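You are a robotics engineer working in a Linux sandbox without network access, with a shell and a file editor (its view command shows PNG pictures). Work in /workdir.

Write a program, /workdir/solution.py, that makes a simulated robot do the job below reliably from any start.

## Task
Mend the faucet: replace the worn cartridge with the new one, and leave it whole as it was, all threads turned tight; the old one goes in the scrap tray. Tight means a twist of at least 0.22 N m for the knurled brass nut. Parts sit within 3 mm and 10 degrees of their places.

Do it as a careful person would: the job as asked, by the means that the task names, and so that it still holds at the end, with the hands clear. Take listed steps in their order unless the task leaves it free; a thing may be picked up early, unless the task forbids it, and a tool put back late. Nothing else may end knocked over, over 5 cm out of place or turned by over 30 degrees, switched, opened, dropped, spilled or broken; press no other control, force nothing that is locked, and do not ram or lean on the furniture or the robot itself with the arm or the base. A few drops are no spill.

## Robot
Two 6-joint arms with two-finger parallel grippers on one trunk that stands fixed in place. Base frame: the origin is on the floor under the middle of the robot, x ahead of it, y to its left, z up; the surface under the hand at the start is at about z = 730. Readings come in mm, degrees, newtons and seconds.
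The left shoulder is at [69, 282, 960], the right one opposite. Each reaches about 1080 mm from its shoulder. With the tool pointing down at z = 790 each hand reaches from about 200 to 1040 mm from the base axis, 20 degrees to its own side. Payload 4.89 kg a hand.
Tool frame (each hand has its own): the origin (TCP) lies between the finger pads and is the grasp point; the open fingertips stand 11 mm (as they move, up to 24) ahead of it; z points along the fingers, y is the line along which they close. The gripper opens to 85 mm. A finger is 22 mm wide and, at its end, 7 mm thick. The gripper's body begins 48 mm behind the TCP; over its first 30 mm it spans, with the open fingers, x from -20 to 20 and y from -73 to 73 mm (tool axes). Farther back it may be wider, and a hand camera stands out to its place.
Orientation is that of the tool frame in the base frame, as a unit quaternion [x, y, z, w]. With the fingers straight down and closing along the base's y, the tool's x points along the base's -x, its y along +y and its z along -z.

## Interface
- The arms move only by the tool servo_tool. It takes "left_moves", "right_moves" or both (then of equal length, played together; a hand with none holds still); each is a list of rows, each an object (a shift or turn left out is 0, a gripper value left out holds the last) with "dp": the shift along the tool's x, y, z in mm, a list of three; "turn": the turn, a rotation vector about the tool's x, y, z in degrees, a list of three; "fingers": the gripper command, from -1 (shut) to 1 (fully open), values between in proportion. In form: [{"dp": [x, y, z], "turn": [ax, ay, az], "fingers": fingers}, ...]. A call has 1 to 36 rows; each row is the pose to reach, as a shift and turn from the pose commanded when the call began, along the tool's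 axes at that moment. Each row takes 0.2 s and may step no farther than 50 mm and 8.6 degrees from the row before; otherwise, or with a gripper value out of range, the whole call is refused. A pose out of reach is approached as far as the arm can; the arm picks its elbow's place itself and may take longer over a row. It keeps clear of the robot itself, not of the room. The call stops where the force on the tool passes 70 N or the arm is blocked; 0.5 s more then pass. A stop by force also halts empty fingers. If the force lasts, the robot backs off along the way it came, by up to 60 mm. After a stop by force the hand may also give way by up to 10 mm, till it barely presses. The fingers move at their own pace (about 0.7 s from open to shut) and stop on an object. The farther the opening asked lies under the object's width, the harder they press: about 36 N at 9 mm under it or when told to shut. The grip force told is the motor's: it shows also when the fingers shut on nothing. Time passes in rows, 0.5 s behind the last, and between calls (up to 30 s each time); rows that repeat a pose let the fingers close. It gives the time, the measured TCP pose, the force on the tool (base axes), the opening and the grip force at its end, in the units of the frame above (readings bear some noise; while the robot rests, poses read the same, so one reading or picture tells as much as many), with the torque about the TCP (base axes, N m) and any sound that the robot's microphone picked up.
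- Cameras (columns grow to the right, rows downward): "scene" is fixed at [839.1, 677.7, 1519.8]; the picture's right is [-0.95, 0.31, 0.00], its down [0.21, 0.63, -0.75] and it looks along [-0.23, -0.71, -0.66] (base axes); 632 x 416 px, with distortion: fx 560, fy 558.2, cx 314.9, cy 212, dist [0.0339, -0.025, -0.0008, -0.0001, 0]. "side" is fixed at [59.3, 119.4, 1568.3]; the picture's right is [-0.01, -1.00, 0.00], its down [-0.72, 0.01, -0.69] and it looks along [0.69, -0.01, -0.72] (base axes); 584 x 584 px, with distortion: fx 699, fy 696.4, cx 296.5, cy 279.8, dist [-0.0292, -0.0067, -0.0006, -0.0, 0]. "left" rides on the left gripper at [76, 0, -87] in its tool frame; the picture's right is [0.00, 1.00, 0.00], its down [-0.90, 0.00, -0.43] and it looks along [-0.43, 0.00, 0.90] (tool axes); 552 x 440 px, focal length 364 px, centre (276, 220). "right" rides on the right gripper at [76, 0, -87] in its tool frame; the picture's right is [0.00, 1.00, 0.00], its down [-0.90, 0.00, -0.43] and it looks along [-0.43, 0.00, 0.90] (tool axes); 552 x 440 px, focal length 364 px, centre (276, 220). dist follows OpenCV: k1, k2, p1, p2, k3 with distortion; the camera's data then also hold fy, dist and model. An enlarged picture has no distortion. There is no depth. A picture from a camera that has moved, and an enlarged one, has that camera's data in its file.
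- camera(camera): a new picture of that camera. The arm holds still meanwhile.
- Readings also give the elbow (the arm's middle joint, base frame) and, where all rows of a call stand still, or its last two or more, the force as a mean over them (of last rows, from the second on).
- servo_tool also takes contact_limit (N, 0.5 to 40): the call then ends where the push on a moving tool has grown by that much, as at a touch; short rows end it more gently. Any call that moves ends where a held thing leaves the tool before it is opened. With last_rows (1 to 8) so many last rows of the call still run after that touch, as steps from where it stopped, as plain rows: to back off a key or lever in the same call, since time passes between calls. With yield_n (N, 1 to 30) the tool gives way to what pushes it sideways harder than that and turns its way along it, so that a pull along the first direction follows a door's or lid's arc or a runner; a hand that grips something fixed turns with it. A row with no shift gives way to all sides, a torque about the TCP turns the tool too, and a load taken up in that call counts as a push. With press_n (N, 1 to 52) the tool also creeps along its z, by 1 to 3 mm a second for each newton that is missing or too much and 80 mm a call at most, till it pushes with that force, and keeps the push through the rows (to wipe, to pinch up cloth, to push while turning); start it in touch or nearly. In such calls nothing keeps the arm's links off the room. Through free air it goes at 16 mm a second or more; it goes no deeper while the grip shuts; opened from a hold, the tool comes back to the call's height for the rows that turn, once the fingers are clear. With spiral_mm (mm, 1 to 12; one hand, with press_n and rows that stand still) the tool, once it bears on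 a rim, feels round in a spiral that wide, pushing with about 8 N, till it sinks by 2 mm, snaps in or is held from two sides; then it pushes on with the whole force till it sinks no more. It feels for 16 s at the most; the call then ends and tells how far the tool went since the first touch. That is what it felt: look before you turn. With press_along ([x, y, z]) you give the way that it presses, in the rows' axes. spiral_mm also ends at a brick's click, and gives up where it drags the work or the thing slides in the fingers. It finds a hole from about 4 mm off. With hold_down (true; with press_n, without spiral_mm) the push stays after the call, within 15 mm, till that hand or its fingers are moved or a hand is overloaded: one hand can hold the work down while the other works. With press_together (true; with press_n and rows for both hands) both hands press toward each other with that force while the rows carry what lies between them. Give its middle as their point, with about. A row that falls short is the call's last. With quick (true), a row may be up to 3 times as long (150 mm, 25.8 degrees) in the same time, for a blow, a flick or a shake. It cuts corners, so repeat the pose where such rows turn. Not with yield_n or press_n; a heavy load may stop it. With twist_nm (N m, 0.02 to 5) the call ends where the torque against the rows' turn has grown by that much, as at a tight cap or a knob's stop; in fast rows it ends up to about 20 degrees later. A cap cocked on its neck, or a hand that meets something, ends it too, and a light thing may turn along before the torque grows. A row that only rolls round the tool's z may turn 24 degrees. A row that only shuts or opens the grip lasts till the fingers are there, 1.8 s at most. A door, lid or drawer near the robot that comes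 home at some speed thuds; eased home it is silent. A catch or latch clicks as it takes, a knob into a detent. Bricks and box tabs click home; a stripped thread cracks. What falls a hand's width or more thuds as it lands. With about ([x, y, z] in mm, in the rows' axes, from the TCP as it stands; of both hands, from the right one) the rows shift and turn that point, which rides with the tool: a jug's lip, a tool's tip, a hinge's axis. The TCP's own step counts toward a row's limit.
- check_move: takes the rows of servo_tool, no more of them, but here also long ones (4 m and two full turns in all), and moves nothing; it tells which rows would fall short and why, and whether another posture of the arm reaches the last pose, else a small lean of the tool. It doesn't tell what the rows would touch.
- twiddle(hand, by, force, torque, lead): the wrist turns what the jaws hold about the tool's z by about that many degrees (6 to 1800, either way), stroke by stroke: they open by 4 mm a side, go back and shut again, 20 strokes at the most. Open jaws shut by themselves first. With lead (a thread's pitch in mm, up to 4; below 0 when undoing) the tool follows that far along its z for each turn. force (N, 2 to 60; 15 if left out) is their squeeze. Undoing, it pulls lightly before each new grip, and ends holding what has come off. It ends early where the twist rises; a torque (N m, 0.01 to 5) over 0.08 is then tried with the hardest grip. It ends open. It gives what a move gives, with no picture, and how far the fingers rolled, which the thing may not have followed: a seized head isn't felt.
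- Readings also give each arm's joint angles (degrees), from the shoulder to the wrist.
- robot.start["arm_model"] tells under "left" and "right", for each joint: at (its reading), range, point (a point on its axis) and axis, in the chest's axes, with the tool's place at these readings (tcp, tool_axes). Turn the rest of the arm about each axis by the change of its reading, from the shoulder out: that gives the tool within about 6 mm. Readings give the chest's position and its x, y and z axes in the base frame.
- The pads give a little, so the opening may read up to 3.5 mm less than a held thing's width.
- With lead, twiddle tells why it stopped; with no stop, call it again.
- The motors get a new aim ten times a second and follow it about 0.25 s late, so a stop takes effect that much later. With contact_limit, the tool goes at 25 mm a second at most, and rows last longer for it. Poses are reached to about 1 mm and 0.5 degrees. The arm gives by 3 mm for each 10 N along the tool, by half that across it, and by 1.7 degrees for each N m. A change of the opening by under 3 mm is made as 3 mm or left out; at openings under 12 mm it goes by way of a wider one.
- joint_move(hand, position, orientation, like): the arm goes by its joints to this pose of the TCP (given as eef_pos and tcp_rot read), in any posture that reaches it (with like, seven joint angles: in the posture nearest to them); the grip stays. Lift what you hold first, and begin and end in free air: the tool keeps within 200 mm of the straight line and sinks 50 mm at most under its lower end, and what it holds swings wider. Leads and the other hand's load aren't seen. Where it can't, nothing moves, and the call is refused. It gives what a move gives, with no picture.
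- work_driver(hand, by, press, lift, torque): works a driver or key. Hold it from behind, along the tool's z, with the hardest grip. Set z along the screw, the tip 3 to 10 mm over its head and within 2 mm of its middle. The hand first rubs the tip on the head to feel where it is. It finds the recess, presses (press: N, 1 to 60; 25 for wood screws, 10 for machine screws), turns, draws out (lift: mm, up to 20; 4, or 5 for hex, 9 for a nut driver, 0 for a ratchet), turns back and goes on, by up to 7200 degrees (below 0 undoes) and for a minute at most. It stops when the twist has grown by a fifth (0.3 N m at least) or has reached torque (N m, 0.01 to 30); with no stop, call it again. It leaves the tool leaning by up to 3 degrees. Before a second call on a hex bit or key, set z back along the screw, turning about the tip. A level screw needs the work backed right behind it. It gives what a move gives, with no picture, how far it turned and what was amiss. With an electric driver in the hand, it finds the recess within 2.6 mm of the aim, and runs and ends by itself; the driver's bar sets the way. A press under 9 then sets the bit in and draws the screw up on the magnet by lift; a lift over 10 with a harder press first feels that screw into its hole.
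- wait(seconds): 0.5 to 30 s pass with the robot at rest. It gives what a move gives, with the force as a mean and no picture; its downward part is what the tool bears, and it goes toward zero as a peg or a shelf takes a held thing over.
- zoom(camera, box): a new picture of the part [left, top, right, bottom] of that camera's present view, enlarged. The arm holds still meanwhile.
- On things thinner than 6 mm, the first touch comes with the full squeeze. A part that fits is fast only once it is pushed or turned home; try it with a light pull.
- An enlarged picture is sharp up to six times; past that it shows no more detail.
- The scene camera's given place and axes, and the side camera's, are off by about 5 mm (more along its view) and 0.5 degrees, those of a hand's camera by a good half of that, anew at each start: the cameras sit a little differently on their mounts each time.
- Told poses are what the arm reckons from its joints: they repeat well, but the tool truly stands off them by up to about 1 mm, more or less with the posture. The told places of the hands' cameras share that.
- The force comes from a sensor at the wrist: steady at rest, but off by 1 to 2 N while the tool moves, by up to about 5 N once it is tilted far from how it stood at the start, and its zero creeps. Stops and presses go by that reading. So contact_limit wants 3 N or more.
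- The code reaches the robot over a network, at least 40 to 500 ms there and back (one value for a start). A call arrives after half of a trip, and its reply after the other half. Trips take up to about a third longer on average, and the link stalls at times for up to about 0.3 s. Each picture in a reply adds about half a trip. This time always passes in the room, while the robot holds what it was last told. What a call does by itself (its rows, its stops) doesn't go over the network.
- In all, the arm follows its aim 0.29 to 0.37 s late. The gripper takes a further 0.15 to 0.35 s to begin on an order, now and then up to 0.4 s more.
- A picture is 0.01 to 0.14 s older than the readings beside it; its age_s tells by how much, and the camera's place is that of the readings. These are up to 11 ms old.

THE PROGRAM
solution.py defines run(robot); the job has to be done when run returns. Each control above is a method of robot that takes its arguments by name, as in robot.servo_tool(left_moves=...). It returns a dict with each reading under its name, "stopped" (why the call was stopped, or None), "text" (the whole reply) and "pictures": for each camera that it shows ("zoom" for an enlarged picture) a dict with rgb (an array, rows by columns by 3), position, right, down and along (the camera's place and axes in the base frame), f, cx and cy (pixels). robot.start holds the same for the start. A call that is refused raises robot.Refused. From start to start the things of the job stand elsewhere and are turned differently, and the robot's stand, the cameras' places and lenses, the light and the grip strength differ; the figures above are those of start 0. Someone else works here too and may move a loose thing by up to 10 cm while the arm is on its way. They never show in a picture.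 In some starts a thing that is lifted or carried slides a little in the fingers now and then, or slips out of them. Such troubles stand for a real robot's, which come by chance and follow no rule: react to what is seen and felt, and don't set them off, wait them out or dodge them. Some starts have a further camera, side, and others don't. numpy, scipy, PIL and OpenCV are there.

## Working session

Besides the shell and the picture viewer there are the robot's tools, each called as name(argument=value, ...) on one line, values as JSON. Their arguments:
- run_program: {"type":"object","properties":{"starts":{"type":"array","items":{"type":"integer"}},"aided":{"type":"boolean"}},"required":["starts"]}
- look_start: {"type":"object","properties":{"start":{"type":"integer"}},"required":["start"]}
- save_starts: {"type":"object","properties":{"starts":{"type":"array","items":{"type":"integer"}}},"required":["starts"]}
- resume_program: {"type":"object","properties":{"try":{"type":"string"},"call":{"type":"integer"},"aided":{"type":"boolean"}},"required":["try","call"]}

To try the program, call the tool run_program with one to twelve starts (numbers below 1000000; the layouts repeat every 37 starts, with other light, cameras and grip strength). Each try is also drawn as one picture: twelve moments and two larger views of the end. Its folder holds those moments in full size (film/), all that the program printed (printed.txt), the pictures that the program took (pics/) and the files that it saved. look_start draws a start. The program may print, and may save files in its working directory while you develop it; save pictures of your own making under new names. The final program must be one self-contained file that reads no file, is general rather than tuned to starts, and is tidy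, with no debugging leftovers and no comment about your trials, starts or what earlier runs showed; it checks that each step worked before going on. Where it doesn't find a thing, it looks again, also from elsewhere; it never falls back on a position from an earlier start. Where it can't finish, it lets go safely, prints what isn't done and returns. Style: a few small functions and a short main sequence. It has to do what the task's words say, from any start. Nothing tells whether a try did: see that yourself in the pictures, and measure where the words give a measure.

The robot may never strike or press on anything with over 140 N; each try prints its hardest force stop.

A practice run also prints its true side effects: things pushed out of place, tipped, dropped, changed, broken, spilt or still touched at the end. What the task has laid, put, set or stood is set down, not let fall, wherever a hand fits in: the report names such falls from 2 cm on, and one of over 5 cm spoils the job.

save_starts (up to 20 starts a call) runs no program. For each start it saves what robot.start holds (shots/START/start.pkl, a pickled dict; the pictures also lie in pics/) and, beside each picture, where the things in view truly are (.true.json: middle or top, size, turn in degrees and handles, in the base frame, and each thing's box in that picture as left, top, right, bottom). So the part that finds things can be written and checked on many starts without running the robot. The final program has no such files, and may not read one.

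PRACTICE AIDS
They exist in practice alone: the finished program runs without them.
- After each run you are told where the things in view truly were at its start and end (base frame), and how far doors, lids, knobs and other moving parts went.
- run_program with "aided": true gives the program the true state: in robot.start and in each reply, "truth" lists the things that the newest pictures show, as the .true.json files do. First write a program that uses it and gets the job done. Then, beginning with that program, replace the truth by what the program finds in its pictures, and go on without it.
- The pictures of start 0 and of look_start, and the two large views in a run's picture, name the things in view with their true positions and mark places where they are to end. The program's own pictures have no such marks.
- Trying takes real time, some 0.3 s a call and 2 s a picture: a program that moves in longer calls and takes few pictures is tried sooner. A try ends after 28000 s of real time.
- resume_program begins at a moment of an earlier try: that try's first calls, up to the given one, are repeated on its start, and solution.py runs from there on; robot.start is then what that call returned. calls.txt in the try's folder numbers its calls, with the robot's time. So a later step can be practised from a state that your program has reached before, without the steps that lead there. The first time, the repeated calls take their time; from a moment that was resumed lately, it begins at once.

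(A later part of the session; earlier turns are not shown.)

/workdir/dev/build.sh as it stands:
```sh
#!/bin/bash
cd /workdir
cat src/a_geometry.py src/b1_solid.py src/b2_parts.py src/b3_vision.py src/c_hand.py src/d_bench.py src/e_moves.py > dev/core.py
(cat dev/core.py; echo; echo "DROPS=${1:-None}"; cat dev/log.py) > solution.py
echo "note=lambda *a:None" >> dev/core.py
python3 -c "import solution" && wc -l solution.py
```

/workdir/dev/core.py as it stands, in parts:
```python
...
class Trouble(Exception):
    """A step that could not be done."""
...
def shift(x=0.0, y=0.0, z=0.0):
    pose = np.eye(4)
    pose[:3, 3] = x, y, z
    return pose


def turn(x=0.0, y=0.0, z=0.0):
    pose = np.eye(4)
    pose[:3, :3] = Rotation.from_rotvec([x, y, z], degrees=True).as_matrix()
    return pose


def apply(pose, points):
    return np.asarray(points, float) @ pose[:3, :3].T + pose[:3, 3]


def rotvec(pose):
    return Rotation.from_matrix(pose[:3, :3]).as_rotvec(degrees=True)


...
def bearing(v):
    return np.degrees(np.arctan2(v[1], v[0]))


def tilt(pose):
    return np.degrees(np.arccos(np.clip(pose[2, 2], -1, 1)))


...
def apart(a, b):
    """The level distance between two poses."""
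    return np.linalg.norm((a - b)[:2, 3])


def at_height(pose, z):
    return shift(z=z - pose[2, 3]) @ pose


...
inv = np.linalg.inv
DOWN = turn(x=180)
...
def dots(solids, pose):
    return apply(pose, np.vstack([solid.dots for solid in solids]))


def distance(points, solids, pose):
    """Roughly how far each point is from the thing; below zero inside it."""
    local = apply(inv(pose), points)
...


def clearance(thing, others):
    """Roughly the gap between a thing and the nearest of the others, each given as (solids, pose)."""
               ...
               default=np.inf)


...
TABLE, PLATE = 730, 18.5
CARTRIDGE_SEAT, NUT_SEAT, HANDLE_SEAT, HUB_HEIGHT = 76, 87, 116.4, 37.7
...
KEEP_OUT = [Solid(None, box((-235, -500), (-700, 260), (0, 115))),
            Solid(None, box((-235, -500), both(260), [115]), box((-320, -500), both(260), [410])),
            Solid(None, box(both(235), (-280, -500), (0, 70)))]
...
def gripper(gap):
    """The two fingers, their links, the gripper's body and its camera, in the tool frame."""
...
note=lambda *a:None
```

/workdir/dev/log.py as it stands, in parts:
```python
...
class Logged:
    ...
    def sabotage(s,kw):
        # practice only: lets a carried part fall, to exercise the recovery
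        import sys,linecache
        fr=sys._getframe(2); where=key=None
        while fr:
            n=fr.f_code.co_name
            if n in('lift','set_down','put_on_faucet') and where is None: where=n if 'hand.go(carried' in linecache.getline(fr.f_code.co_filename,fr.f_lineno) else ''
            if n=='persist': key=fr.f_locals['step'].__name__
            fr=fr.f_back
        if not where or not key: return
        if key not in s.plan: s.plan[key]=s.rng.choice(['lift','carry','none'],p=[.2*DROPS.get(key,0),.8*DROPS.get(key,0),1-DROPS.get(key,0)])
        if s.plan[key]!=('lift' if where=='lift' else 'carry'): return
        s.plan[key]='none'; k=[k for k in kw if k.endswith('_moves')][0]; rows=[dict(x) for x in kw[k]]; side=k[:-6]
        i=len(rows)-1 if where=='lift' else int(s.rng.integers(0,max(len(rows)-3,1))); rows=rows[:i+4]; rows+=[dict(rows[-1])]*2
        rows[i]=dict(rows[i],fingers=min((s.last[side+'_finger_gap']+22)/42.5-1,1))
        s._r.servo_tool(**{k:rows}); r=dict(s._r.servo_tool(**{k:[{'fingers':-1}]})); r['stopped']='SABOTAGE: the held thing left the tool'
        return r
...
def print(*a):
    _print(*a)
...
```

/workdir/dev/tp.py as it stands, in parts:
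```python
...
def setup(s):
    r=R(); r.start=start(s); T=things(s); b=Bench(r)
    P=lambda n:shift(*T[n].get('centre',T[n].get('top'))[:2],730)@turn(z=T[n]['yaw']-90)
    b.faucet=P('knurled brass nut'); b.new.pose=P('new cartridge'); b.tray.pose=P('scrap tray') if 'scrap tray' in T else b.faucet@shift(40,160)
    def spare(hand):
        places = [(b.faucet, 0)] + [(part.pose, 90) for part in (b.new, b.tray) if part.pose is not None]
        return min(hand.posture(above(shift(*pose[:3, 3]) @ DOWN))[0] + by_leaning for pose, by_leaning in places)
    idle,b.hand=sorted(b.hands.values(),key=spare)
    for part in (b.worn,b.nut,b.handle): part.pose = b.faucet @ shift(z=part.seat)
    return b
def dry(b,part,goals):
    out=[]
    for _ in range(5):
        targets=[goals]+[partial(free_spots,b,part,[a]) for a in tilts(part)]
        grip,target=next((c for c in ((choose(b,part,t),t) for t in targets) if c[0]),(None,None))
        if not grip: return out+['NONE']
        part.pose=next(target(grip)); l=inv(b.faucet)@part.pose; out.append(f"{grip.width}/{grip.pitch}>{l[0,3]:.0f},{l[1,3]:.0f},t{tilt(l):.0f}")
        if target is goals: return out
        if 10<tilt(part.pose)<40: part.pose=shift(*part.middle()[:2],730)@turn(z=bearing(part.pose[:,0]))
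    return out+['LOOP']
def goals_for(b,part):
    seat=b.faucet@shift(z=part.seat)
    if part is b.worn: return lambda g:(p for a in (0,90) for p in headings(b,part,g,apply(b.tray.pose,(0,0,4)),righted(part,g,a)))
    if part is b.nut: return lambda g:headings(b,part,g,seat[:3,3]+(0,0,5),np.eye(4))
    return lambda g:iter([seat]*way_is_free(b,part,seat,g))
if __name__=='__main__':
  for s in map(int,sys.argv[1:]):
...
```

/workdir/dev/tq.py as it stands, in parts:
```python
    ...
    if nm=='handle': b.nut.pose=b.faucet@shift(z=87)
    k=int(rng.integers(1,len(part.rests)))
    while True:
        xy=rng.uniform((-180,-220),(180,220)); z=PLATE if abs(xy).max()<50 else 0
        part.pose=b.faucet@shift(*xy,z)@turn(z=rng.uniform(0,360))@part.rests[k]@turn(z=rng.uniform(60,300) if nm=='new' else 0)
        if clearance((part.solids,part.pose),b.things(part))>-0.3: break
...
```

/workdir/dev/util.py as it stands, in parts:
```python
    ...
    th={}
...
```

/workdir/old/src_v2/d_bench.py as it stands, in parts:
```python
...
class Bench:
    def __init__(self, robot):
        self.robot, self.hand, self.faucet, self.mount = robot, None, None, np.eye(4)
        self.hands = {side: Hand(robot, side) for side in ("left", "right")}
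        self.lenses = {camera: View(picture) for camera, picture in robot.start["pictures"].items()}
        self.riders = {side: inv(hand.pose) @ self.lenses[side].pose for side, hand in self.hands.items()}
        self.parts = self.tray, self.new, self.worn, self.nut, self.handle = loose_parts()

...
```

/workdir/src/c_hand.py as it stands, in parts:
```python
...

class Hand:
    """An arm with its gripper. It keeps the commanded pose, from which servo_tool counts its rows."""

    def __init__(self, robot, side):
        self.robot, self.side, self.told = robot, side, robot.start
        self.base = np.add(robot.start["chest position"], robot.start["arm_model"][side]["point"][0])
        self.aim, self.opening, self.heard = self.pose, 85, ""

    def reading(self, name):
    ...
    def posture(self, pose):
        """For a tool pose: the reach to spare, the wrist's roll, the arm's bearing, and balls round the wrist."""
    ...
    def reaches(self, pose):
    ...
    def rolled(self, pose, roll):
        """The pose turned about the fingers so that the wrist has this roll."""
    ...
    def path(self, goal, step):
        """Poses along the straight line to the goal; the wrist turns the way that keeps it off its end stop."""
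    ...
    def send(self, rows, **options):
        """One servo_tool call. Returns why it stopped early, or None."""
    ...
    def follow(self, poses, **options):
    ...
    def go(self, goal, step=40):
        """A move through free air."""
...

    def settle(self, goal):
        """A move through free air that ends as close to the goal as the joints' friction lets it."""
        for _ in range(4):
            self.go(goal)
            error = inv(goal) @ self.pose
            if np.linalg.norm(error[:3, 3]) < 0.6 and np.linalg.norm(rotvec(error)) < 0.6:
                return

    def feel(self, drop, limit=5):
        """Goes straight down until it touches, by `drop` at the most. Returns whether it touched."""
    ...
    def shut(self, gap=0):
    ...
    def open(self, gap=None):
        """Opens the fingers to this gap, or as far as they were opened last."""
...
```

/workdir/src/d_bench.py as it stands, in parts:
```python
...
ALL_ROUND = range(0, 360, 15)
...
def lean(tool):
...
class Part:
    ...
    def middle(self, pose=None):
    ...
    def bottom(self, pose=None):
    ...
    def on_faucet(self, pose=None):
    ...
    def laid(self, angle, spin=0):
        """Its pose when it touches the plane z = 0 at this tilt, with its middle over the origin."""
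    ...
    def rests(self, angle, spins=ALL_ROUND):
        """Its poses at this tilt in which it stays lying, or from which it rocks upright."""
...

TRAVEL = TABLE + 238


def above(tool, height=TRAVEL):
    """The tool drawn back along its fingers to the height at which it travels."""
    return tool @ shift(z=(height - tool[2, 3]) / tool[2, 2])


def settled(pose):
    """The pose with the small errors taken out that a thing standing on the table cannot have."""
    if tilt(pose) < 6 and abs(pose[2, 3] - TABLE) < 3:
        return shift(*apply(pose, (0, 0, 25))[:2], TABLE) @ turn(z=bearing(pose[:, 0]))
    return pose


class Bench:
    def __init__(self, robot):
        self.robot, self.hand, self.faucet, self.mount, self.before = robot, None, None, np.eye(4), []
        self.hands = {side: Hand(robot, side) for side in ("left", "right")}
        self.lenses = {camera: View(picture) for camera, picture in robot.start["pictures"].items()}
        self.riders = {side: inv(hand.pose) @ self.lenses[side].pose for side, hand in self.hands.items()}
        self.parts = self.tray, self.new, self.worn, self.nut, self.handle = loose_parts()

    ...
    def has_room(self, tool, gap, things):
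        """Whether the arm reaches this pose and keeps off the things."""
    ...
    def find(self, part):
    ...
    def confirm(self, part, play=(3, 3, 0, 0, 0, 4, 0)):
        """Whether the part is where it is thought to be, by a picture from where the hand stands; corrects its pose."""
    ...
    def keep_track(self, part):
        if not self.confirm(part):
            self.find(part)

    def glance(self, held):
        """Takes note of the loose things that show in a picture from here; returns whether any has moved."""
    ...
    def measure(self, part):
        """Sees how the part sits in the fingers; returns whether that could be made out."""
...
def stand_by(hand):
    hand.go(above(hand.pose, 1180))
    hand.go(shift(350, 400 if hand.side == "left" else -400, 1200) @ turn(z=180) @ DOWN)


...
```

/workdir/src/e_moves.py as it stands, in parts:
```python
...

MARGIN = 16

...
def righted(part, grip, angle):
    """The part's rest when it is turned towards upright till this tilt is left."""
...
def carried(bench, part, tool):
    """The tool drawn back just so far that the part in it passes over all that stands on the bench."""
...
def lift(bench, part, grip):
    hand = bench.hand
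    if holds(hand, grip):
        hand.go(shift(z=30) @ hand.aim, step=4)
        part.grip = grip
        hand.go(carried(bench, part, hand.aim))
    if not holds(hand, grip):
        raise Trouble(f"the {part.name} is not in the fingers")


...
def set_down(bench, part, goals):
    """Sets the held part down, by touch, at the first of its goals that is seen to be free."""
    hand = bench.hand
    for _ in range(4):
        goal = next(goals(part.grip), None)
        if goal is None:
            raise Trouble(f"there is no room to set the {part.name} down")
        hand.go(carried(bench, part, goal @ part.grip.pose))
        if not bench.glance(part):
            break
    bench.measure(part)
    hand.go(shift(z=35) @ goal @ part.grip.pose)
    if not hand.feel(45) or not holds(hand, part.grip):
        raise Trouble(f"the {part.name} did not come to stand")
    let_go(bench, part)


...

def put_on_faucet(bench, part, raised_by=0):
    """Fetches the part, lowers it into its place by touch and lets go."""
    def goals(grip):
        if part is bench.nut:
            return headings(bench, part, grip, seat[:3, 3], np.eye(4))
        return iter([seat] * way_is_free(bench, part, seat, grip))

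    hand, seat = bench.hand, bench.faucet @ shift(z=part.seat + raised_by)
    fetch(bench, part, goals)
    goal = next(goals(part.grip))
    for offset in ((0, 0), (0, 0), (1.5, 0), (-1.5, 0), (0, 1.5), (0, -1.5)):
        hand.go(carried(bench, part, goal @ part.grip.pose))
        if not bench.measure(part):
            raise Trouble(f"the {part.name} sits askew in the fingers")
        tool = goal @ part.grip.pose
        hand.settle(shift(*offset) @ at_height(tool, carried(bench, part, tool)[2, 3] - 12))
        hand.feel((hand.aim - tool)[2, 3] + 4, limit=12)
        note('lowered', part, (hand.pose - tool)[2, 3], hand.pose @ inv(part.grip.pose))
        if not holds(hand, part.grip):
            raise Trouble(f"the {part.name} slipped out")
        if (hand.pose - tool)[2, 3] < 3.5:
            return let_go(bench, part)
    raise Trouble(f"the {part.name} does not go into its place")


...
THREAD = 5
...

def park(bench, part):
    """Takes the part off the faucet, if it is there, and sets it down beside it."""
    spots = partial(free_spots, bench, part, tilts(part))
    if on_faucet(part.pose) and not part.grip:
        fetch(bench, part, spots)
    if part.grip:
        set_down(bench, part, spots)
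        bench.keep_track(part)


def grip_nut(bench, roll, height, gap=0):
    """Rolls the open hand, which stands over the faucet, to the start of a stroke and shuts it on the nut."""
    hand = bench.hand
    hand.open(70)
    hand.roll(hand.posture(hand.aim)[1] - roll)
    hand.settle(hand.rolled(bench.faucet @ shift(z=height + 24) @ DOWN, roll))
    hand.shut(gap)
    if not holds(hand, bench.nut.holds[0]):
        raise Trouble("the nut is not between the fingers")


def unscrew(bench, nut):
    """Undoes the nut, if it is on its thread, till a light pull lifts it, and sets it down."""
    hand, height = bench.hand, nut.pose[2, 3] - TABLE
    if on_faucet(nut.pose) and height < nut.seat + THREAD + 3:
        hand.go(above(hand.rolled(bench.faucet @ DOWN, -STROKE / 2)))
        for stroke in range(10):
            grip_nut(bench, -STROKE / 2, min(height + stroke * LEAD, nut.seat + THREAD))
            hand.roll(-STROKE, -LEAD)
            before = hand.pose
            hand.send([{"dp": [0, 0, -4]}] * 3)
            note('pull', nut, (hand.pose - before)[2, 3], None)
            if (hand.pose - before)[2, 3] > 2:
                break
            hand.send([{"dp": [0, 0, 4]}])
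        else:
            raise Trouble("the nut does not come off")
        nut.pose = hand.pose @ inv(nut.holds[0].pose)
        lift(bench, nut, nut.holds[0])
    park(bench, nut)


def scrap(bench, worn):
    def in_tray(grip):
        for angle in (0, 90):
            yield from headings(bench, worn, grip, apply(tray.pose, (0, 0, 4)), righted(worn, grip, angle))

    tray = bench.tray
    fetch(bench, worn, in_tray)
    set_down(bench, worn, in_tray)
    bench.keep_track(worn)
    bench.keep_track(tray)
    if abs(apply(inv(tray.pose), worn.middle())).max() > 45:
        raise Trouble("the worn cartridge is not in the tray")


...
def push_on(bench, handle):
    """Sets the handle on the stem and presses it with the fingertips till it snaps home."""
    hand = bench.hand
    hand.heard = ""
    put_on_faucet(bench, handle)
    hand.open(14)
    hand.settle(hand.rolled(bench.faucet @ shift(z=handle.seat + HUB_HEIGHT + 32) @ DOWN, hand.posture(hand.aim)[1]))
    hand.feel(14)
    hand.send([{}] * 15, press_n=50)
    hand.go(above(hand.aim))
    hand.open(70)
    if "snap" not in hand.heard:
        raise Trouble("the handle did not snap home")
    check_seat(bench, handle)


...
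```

```bash
cd /workdir && python3 - <<'EOF'
f='src/e_moves.py'
s=open(f).read()
a=s.index('MARGIN = 16'); b=s.index('def put_on_faucet(')
s=s[:a]+'''MARGIN, STEEPEST, ROCKING = 16, 58, 25


def way_is_free(bench, part, pose, grip):
    """Whether the open hand can go in to this grip on the part at this pose, and out again."""
    tool, gap = pose @ grip.pose, grip.width + MARGIN
    if lean(tool) > (5 if part.on_faucet(pose) and tilt(pose) < 4 else STEEPEST) or not bench.hand.reaches(tool):
        return False
    way = [tool @ shift(z=-back) for back in (0, 20, 45, 80)] + [above(tool)]
    things = [(part.solids, pose)] + bench.things(part)
    return (dots(gripper(gap) + gripper(grip.width), tool)[:, 2].min() > TABLE + 1
            and all(bench.has_room(step, gap, things) for step in way))


def rest_for(part, grip, angle):
    """The part's rest at this tilt in which the grip comes most nearly from above."""
    return min(part.rests(angle), key=lambda rest: (rest @ grip.pose)[2, 2])


def headings(bench, part, grip, place, rest):
    """The poses of the part in this rest and place that the grip has room for, the least turned first."""
    poses = [shift(*place) @ turn(z=yaw) @ rest for yaw in range(0, 360, 30) if lean(rest @ grip.pose) < STEEPEST]
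    poses.sort(key=lambda pose: -np.trace(inv(part.pose) @ pose))
    return (pose for pose in poses if way_is_free(bench, part, pose, grip))


def free_places(bench, part):
    """Places on the bare table round the faucet, well within reach, the roomiest first."""
    offsets = np.array([apply(turn(z=a), (r, 0, 0)) for r in (110, 130, 150, 190) for a in ALL_ROUND])
    places = apply(bench.faucet, offsets)
    room = np.min([distance(places + (0, 0, z), *thing) for thing in bench.things(part) for z in (15, 60, 100)], axis=0)
    merit = np.minimum(room, 70) - 0.2 * np.linalg.norm(offsets, axis=1) - 0.05 * abs(offsets[:, 0])
    return [places[k] for k in np.argsort(-merit) if room[k] > 40 and offsets[k, 0] < 151
            and bench.hand.posture(above(shift(*places[k]) @ DOWN))[0] > 25]


def tilts(part):
    """The tilts to set the part down at, best first: upright, so that it rocks upright, or no worse than it lies."""
    return sorted(angle for angle in (ROCKING, *part.tilts) if angle < tilt(part.pose) + 20)


def free_spots(bench, part, angles, grip):
    """Poses at these tilts on the bare table, clear of all else, from which the part can be taken on towards upright."""
    for angle in angles:
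        rest = rest_for(part, grip, angle)
        if lean(rest @ grip.pose) > STEEPEST:
            continue
        better, limit = (90, 48) if angle > 90 else (ROCKING, 48) if angle == 90 else (0, 1)
        onward = [hold for hold in part.holds if lean(rest_for(part, hold, better) @ hold.pose) < limit]
        for place in free_places(bench, part):
            for pose in headings(bench, part, grip, place, rest):
                lying = pose if angle >= 90 else at_height(pose, TABLE) @ turn(*-rotvec(turn(y=angle)) * 0)
                if angle == ROCKING:
                    lying = shift(*pose[:2, 3], TABLE) @ turn(z=bearing(pose[:, 0]))
                if (all(clearance((part.solids, shift(z=z) @ pose), bench.things(part)) > 15 for z in (0, -30))
                        and any(way_is_free(bench, part, lying, hold) for hold in onward)):
                    yield pose


def choose(bench, part, goals):
    """The handiest grip that has room both where the part is and at one of its goals, or None."""
    def effort(grip):
        tool = part.pose @ grip.pose
        missed = sum(apart(tool, miss) < 20 and np.linalg.norm(rotvec(inv(miss) @ tool)) < 30 for miss in bench.misses)
        return 2000 * (1 + tool[2, 2] + missed) + abs(bench.hand.posture(tool)[1]) - 30 * grip.pose[0, 0]

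    for grip in sorted(part.holds, key=effort):
        if way_is_free(bench, part, part.pose, grip) and next(goals(grip), None) is not None:
            return grip


# ---------------------------------------------------------------- taking and setting down

def holds(hand, grip):
    return grip.width - 4.5 < hand.gap < grip.width + 5


def carry(bench, part, tool):
    """Brings the hand over this pose, just so high that the part in it passes over all that stands on the bench."""
    hand = bench.hand
    top = max(dots(*thing)[:, 2].max() for thing in bench.things(part) if thing[0] is not KEEP_OUT)
    height = top + 15 + max(pose[2, 3] - part.bottom(pose @ inv(part.grip.pose)) for pose in hand.path(tool, 40))
    for goal in (above(hand.aim, height), above(tool, height)):
        if not np.allclose(goal, hand.aim, atol=(0.02, 0.02, 0.02, 2)):
            hand.go(goal)
    if not holds(hand, part.grip):
        raise Trouble(f"the {part.name} slipped out")


def lift(bench, part, grip):
    hand = bench.hand
    if not holds(hand, grip):
        raise Trouble(f"the {part.name} is not in the fingers")
    part.grip = grip
    hand.go(shift(z=30) @ hand.aim, step=4)
    carry(bench, part, hand.aim)


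def take(bench, part, grip):
    """Goes to the part, makes sure that it is still there, and picks it up."""
    hand = bench.hand
    note('grip', part, grip.width, part.pose @ grip.pose @ DOWN)
    bench.misses.append(part.pose @ grip.pose)
    hand.go(above(part.pose @ grip.pose))
    hand.open(grip.width + MARGIN)
    hand.go(part.pose @ grip.pose @ shift(z=-70))
    if not bench.confirm(part):
        raise Trouble(f"the {part.name} is not where it was")
    tool = part.pose @ grip.pose
    if hand.follow(hand.path(tool @ shift(z=-3), 6), contact_limit=10):
        raise Trouble(f"the fingers met something on the way to the {part.name}")
    hand.settle(tool)
    hand.shut()
    if holds(hand, grip):
        bench.misses.pop()
    lift(bench, part, grip)


def let_go(bench, part):
    hand = bench.hand
    if part.grip:
        part.pose, part.grip = hand.pose @ inv(part.grip.pose), None
    hand.open()
    hand.draw_back()


def set_down(bench, part, goals):
    """Sets the held part down, by touch, at the first of its goals that is seen to be free."""
    hand = bench.hand
    for _ in range(4):
        goal = next(goals(part.grip), None)
        if goal is None:
            raise Trouble(f"there is no room to set the {part.name} down")
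        carry(bench, part, goal @ part.grip.pose)
        if not bench.glance(part):
            break
    bench.measure(part)
    hand.go(shift(z=35) @ goal @ part.grip.pose)
    if not hand.feel(45) or not holds(hand, part.grip):
        raise Trouble(f"the {part.name} did not come to stand")
    let_go(bench, part)
    bench.keep_track(part)


def move_aside(bench, part):
    """Picks the part up and sets it down on a free spot, as nearly upright as a grip allows."""
    for angle in tilts(part):
        spots = partial(free_spots, bench, part, [angle])
        grip = choose(bench, part, spots)
        if grip:
            take(bench, part, grip)
            return set_down(bench, part, spots)
    raise Trouble(f"the {part.name} cannot be gripped where it lies")


def fetch(bench, part, goals):
    """Gets the part into the hand in a grip that suits its goals; where none does, it first sets it down afresh."""
    for _ in range(5):
        grip = choose(bench, part, goals)
        if grip:
            return take(bench, part, grip)
        move_aside(bench, part)
    raise Trouble(f"no grip on the {part.name} suits its place")


'''+s[b:]
def sub(a,b):
    global s
    assert s.count(a)==1,(a,s.count(a)); s=s.replace(a,b)
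sub('''                lying = pose if angle >= 90 else at_height(pose, TABLE) @ turn(*-rotvec(turn(y=angle)) * 0)
                if angle == ROCKING:
                    lying = shift(*pose[:2, 3], TABLE) @ turn(z=bearing(pose[:, 0]))
''','''                lying = upright(pose) if angle == ROCKING else pose
''')
sub('''        hand.go(carried(bench, part, goal @ part.grip.pose))
        if not bench.measure(part):
            raise Trouble(f"the {part.name} sits askew in the fingers")
        tool = goal @ part.grip.pose
        hand.settle(shift(*offset) @ at_height(tool, carried(bench, part, tool)[2, 3] - 12))
''','''        carry(bench, part, goal @ part.grip.pose)
        if not bench.measure(part):
            raise Trouble(f"the {part.name} sits askew in the fingers")
        tool = goal @ part.grip.pose
        hand.settle(shift(*offset) @ at_height(tool, hand.aim[2, 3] - 9))
''')
a=s.index('def park('); b=s.index('def grip_nut(')
s=s[:a]+'''def park(bench, part):
    """Sees to it that the part stands beside the faucet."""
    if part.grip:
        set_down(bench, part, partial(free_spots, bench, part, tilts(part)))
    for _ in range(5):
        if not part.on_faucet() and tilt(part.pose) < 6:
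            return
        move_aside(bench, part)
    raise Trouble(f"the {part.name} does not come to stand")


'''+s[b:]
sub('if on_faucet(nut.pose) and height < nut.seat + THREAD + 3:','if nut.on_faucet() and tilt(nut.pose) < 8 and height < nut.seat + THREAD + 3:')
sub('righted(worn, grip, angle))','rest_for(worn, grip, angle))')
sub('''    bench.keep_track(worn)
''','')
sub('''    hand.open(14)
    hand.settle(hand.rolled(bench.faucet @ shift(z=handle.seat + HUB_HEIGHT + 32) @ DOWN, hand.posture(hand.aim)[1]))
    hand.feel(14)
    hand.send([{}] * 15, press_n=50)
    hand.go(above(hand.aim))
    hand.open(70)
''','''    over_hub = bench.faucet @ shift(z=handle.seat + HUB_HEIGHT + 8) @ DOWN
    slanted = [hand.rolled(over_hub, roll) @ turn(x=15) @ shift(0, -7, -24) for roll in (90, -90)]
    tool = max(slanted, key=lambda pose: hand.posture(pose)[0])
    hand.go(above(tool))
    hand.shut()
    hand.settle(tool)
    hand.feel(14)
    for force in (30, 40, 46, 52):
        if "snap" not in hand.heard:
            hand.send([{}] * 12, press_n=force, press_along=(-hand.aim[2, :3]).tolist())
    hand.go(shift(z=20) @ hand.aim)
    hand.open(70)
    hand.go(above(hand.rolled(over_hub, hand.posture(tool)[1])))
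''')
sub('presses it with the fingertips','presses it with a fingertip')
sub('''        hand.go(carried(bench, part, hand.aim))
        park(bench, part)
''','''        park(bench, part)
''')
open(f,'w').write(s)
f='src/d_bench.py'; s=open(f).read()
sub('''TRAVEL = TABLE + 238


def above(tool, height=TRAVEL):
    """The tool drawn back along its fingers to the height at which it travels."""
    return tool @ shift(z=(height - tool[2, 3]) / tool[2, 2])


def settled(pose):
    """The pose with the small errors taken out that a thing standing on the table cannot have."""
    if tilt(pose) < 6 and abs(pose[2, 3] - TABLE) < 3:
        return shift(*apply(pose, (0, 0, 25))[:2], TABLE) @ turn(z=bearing(pose[:, 0]))
    return pose
''','''def upright(pose):
    return shift(*apply(pose, (0, 0, 25))[:2], TABLE) @ turn(z=bearing(pose[:, 0]))


def settled(pose):
    """The pose with the small errors taken out that a thing standing on the table cannot have."""
    return upright(pose) if tilt(pose) < 6 and abs(pose[2, 3] - TABLE) < 3 else pose
''')
sub('''        self.robot, self.hand, self.faucet, self.mount, self.before = robot, None, None, np.eye(4), []
''','''        self.robot, self.hand, self.faucet, self.mount = robot, None, None, np.eye(4)
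        self.before, self.misses = [], []
''')
sub('''        if not self.confirm(part):
            self.find(part)''','''        part.pose = settled(part.pose)
        if tilt(part.pose) > 6 or not self.confirm(part):
            self.find(part)''')
sub('''    hand.go(above(hand.pose, 1180))
''','''    hand.draw_back(1180)
''')
open(f,'w').write(s)
f='src/c_hand.py'; s=open(f).read()
sub('''class Hand:''','''TRAVEL = TABLE + 238


def above(tool, height=TRAVEL):
    """The tool drawn back along its fingers to the height at which it travels."""
    return tool @ shift(z=(height - tool[2, 3]) / tool[2, 2])


class Hand:''')
sub('''    def settle(self''','''    def draw_back(self, height=TRAVEL):
        """Goes back along the fingers to this height, or as far as the arm reaches."""
        self.follow([pose for pose in self.path(above(self.aim, height), 40) if self.posture(pose)[0] > 0])

    def settle(self''')
open(f,'w').write(s)
EOF
dev/build.sh; cd dev; python3 - <<'EOF'
s=open('tp.py').read()
a=s.index('def dry('); b=s.index("if __name__")
s=s[:a]+'''def dry(b,part,goals):
    out=[]
    for _ in range(5):
        targets=[goals]+[partial(free_spots,b,part,[a]) for a in tilts(part)]
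        grip,target=next((c for c in ((choose(b,part,t),t) for t in targets) if c[0]),(None,None))
        if not grip: return out+['NONE']
        l0=lean(part.pose@grip.pose); part.pose=next(target(grip)); l=inv(b.faucet)@part.pose; out.append(f"{grip.width}/{l0:.0f}/{lean(part.pose@grip.pose):.0f}>{l[0,3]:.0f},{l[1,3]:.0f},t{tilt(l):.0f}")
        if target is goals: return out
        if 10<tilt(part.pose)<40: part.pose=upright(part.pose)
    return out+['LOOP']
def goals_for(b,part):
    seat=b.faucet@shift(z=part.seat)
    if part is b.worn: return lambda g:(p for a in (0,90) for p in headings(b,part,g,apply(b.tray.pose,(0,0,4)),rest_for(part,g,a)))
    if part is b.nut: return lambda g:headings(b,part,g,seat[:3,3]+(0,0,5),np.eye(4))
    return lambda g:iter([seat]*way_is_free(b,part,seat,g))
'''+s[b:]
open('tp.py','w').write(s)
s=open('tq.py').read()
s=s.replace("k=int(rng.integers(1,len(part.rests)))","k=int(rng.choice(part.tilts[1:])); R_=part.rests(k); rest=min(R_,key=lambda p:part.middle(p)[2]+rng.uniform(0,.5)) if nm=='handle' else part.laid(k)")
s=s.replace("@part.rests[k]@","@rest@")
open('tq.py','w').write(s)
EOF
(python3 tq.py 1 45 > o1.txt &  python3 tq.py 2 45 > o2.txt; wait); cat o1.txt o2.txt
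```

```text
1267 solution.py
13 new 90 [122.   4.] c=1 sp=70 NONE 0s
5 handle 90 [ -81. -217.] c=21 sp=-83 NONE 1s
5 nut 90 [-172.  144.] c=40 sp=267 54/45/45>-142,68,t90 54/45/45>-142,68,t90 54/45/45>-142,68,t90 54/45/45>-142,68,t90 54/45/45>-142,68,t90 LOOP 27s
20 new 90 [-41.  27.] c=0 sp=240 NONE 0s
13 new 90 [-117.   -7.] c=21 sp=1 NONE 0s
{('new', 90): '12/15', ('nut', 180): '8/8', ('handle', 90): '9/10', ('nut', 90): '6/7', ('handle', 172): '5/5'}
21 nut 180 [-102. -176.] c=78 sp=-151 NONE 0s
18 new 90 [-111.  -12.] c=22 sp=-63 NONE 0s
26 handle 90 [-92.  12.] c=8 sp=118 NONE 0s
5 new 90 [ -64. -140.] c=41 sp=-21 NONE 0s
15 handle 172 [-162.   10.] c=26 sp=-13 NONE 0s
13 new 90 [-141.  -31.] c=34 sp=-29 NONE 0s
{('new', 90): '12/15', ('nut', 180): '6/7', ('handle', 90): '6/7', ('handle', 172): '7/8', ('nut', 90): '8/8'}
```

```bash
cd /workdir/dev; cat > t11.py <<'EOF'
from tp import *
b=setup(5); part=b.nut
for p in (b.handle,b.nut): print(dry(b,p,partial(free_spots,b,p,[0])))
b.worn.pose=b.tray.pose@shift(z=4); b.new.pose=b.faucet@shift(z=76)
print(b.hand.side,(inv(b.faucet)@b.tray.pose)[:3,3],b.faucet[:3,3],b.hand.base)
part.pose=b.faucet@shift(-142,68)@turn(z=30)@part.laid(90)
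print([apply(inv(b.faucet),p)[:2].round() for p in free_places(b,part)])
EOF
python3 t11.py; python3 tp.py $(seq 0 35) | sed 's/>[-0-9]*,[-0-9]*,t0//g' | cut -c1-150
```

```text
['48/0/0>145,67,t0']
['NONE']
right [ 40. 160.   0.] [760. -10. 730.] [  60. -420.  960.]
[array([-130.,  -75.]), array([-130.,   75.]), array([-95., 165.]), array([-134.,  134.]), array([-113.,   65.]), array([-113.,  -65.]), array([-75., 130.]), array([-106., -106.]), array([-106.,  106.]), array([-95.,  55.]), array([-95., -55.]), array([-65., 113.]), array([-165.,   95.]), array([-165.,  -95.])]
0 l 48/0/0 54/0/0 | 9/0/0 | 9/0/0 | 54/0/0 | 48/0/0 0.7s
1 l 48/0/0 54/0/0 | 9/0/0 | 9/0/0 | 54/0/0 | 48/0/0 0.4s
2 l 48/0/0 54/0/0 | 9/0/0 | 9/0/0 | 54/0/0 | 48/0/0 0.4s
3 l 48/0/0 54/0/0 | 9/0/0 | 9/0/0 | 54/0/0 | 48/0/0 0.4s
4 l 48/0/0 54/0/0 | 9/0/0 | 35/25/25 9/0/0 | 54/0/0 | 48/0/0 0.8s
5 r 48/0/0 NONE | 9/0/0 | 35/25/25 9/0/0 | 54/0/0 | 48/0/0 18.4s
6 l 48/0/0 54/0/0 | 9/0/0 | 9/0/0 | 54/0/0 | 48/0/0 0.5s
7 l 48/0/0 54/0/0 | 9/0/0 9/10/10 | 9/20/20 9/0/0 | 54/0/0 | 48/0/0 1.4s
8 l 48/0/0 54/0/0 | 9/0/0 | 9/0/0 | 54/0/0 | 48/0/0 0.4s
9 l 48/0/0 54/0/0 | 9/0/0 9/10/10 | 9/10/10 9/0/0 | 54/0/0 | 48/0/0 1.5s
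10 r 48/0/0 54/0/0 | 9/0/0 | 9/0/0 | 54/0/0 | 48/0/0 0.4s
11 l 48/0/0 54/0/0 | 9/0/0 | 9/0/0 | 54/0/0 | 48/0/0 0.5s
12 r 48/0/0 54/0/0 | 9/0/0 | 9/0/0 | 54/0/0 | 48/0/0 0.4s
13 r 48/0/0 54/0/0 | 9/0/0 | 9/10/10 9/0/0 | 54/0/0 | 48/0/0 0.7s
14 l 48/0/0 54/0/0 | 9/0/0 | 9/0/0 | 54/0/0 | 48/0/0 0.5s
15 l 48/0/0 54/0/0 | 9/0/0 | 9/0/0 | 54/0/0 | 48/0/0 0.5s
16 r 48/0/0 54/0/0 | 9/0/0 | 9/0/0 | 54/0/0 | 48/0/0 0.5s
17 l 48/0/0 54/0/0 | 9/0/0 | 9/0/0 | 54/0/0 | 48/0/0 0.5s
18 l 48/0/0 54/0/0 | 9/0/0 | 9/20/20 9/0/0 | 54/0/0 | 48/0/0 0.7s
19 r 48/0/0 54/0/0 | 9/0/0 | 9/10/10 9/0/0 | 54/0/0 | 48/0/0 0.9s
20 r 48/0/0 54/0/0 | 9/0/0 | 9/0/0 | 54/0/0 | 48/0/0 0.5s
21 l 48/0/0 54/0/0 | 9/0/0 | 9/10/10 9/0/0 | 54/0/0 | 48/0/0 0.8s
22 l 48/0/0 54/0/0 | 9/0/0 | 9/0/0 | 54/0/0 | 48/0/0 0.4s
23 r 48/0/0 54/0/0 | 9/0/0 | 9/10/10 9/0/0 | 54/0/0 | 48/0/0 0.8s
24 l 48/0/0 54/0/0 | 9/0/0 | 9/0/0 | 54/0/0 | 48/0/0 0.4s
25 l 48/0/0 54/0/0 | 9/0/0 | 9/0/0 | 54/0/0 | 48/0/0 0.4s
26 l 48/0/0 54/0/0 | 9/0/0 | 9/0/0 | 54/0/0 | 48/0/0 0.4s
27 l 48/0/0 54/0/0 | 9/0/0 | 9/0/0 | 54/0/0 | 48/0/0 0.4s
28 l 48/0/0 54/0/0 | 9/0/0 | 9/0/0 | 54/0/0 | 48/0/0 0.4s
29 l 48/0/0 54/0/0 | 9/0/0 | 9/0/0 | 54/0/0 | 48/0/0 0.5s
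30 l 48/0/0 54/0/0 | 9/0/0 | 9/0/0 | 54/0/0 | 48/0/0 0.5s
31 l 48/0/0 54/0/0 | 9/0/0 | 9/0/0 | 54/0/0 | 48/0/0 0.4s
32 r 48/0/0 54/0/0 | 9/0/0 | 9/0/0 | 54/0/0 | 48/0/0 0.5s
33 l 48/0/0 54/0/0 | 9/0/0 | 9/0/0 | 54/0/0 | 48/0/0 0.4s
34 r 48/0/0 54/0/0 | 9/0/0 | 9/0/0 | 54/0/0 | 48/0/0 0.4s
35 l 48/0/0 54/0/0 | 9/0/0 | 9/10/10 9/0/0 | 54/0/0 | 48/0/0 0.7s
```

```bash
cd /workdir && python3 - <<'EOF'
def sub(f,a,b):
    s=open(f).read(); assert s.count(a)==1,(f,a,s.count(a)); open(f,'w').write(s.replace(a,b))
f='src/e_moves.py'
sub(f,'''    """Places on the bare table round the faucet, well within reach, the roomiest first."""
    offsets = np.array([apply(turn(z=a), (r, 0, 0)) for r in (110, 130, 150, 190) for a in ALL_ROUND])
    places = apply(bench.faucet, offsets)
    room = np.min([distance(places + (0, 0, z), *thing) for thing in bench.things(part) for z in (15, 60, 100)], axis=0)
    merit = np.minimum(room, 70) - 0.2 * np.linalg.norm(offsets, axis=1) - 0.05 * abs(offsets[:, 0])
    return [places[k] for k in np.argsort(-merit) if room[k] > 40 and offsets[k, 0] < 151
            and bench.hand.posture(above(shift(*places[k]) @ DOWN))[0] > 25]
''','''    """Places on the bare table round the faucet; first those with room, well within reach and far from the table's edge."""
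    offsets = np.array([apply(turn(z=a), (r, 0, 0)) for r in (105, 125, 145, 165, 190) for a in ALL_ROUND])
    places = apply(bench.faucet, offsets)
    room = np.min([distance(places + (0, 0, z), *thing) for thing in bench.things(part) for z in (15, 60, 100)], axis=0)
    spare = np.array([bench.hand.posture(above(shift(*place) @ DOWN))[0] for place in places])
    merit = (np.minimum(room, 70) + 0.1 * np.minimum(spare, 120) - 0.2 * np.linalg.norm(offsets, axis=1)
             - 0.1 * offsets.max(axis=1))
    return [places[k] for k in np.argsort(-merit) if room[k] > 40 and spare[k] > 12 and offsets[k].max() < 150]
''')
sub(f,'''                if (all(clearance((part.solids, shift(z=z) @ pose), bench.things(part)) > 15 for z in (0, -30))
''','''                if (max((inv(bench.faucet) @ pose)[:2, 3]) < 160
                        and all(clearance((part.solids, shift(z=z) @ pose), bench.things(part)) > 15 for z in (0, -30))
''')
sub(f,'''        tool = goal @ part.grip.pose
        hand.settle(''','''        tool = goal @ part.grip.pose
        carry(bench, part, tool)
        hand.settle(''')
sub('dev/log.py',"""            if n in('lift','set_down','put_on_faucet') and where is None: where=n if 'hand.go(carried' in linecache.getline(fr.f_code.co_filename,fr.f_lineno) else ''
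""","""            if n=='carry' and len(kw.get('left_moves') or kw.get('right_moves'))>2: where=fr.f_back.f_code.co_name
""")
sub('dev/tp.py',"else b.faucet@shift(40,160)","else b.faucet@shift(50,-137)")
EOF
dev/build.sh; cd dev;  python3 tp.py $(seq 0 35) | sed 's/,t0//g; s,/0/0,,g' | cut -c1-150 | awk 'NR%2==0||/NONE|LOOP/'; cd ..; dev/build.sh "dict(park=.6,unscrew=.4,scrap=.5,insert=.7,screw_on=.7,push_on=1)"
```

```text
1270 solution.py
1 l 48>144,33 54>32,-121 | 9 | 9 | 54 | 48 0.6s
3 l 48>37,-135 54>125,0 | 9 | 9 | 54 | 48 0.4s
5 r 48>38,125 54>126,72 | 9 9/20/20 | 35/25/25 9 | 54 | 48 2.5s
7 l 48>152,27 54>32,-121 | 9 9/10/10 | 9/20/20 9 | 54 | 48 1.4s
9 l 48>37,-135 54>125,0 | 9 9/10/10 | 9/10/10 9 | 54 | 48 1.7s
11 l 48>109,-135 54>125,0 | 9 | 9 | 54 | 48 0.4s
13 r 48>152,99 54>73,126 | 9 | 9/10/10 9 | 54 | 48 0.7s
15 l 48>69,-131 54>125,0 | 9 | 9 | 54 | 48 0.5s
17 l 48>37,-135 54>125,0 | 9 | 9 | 54 | 48 0.5s
19 r 48>152,27 54>32,-121 | 9 | 9/10/10 9 | 54 | 48 0.9s
21 l 48>144,33 54>-143,82 | 9 | 9/10/10 9 | 54 | 48 0.9s
23 r 48>37,115 54>125,0 | 9 9/10/10 | 9/10/10 9 | 54 | 48 0.9s
25 l 48>144,-33 54>0,125 | 9 | 9 | 54 | 48 0.5s
27 l 48>38,-125 54>125,0 | 9 | 9 | 54 | 48 0.4s
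29 l 48>152,27 54>-143,-82 | 9 | 9 | 54 | 48 0.5s
31 l 48>37,-135 54>-143,-82 | 9 | 9 | 54 | 48 0.4s
33 l 48>59,-148 54>125,0 | 9 | 9 | 54 | 48 0.4s
35 l 48>152,27 54>32,-121 | 9 | 9/10/10 9 | 54 | 48 0.8s
1270 solution.py
```

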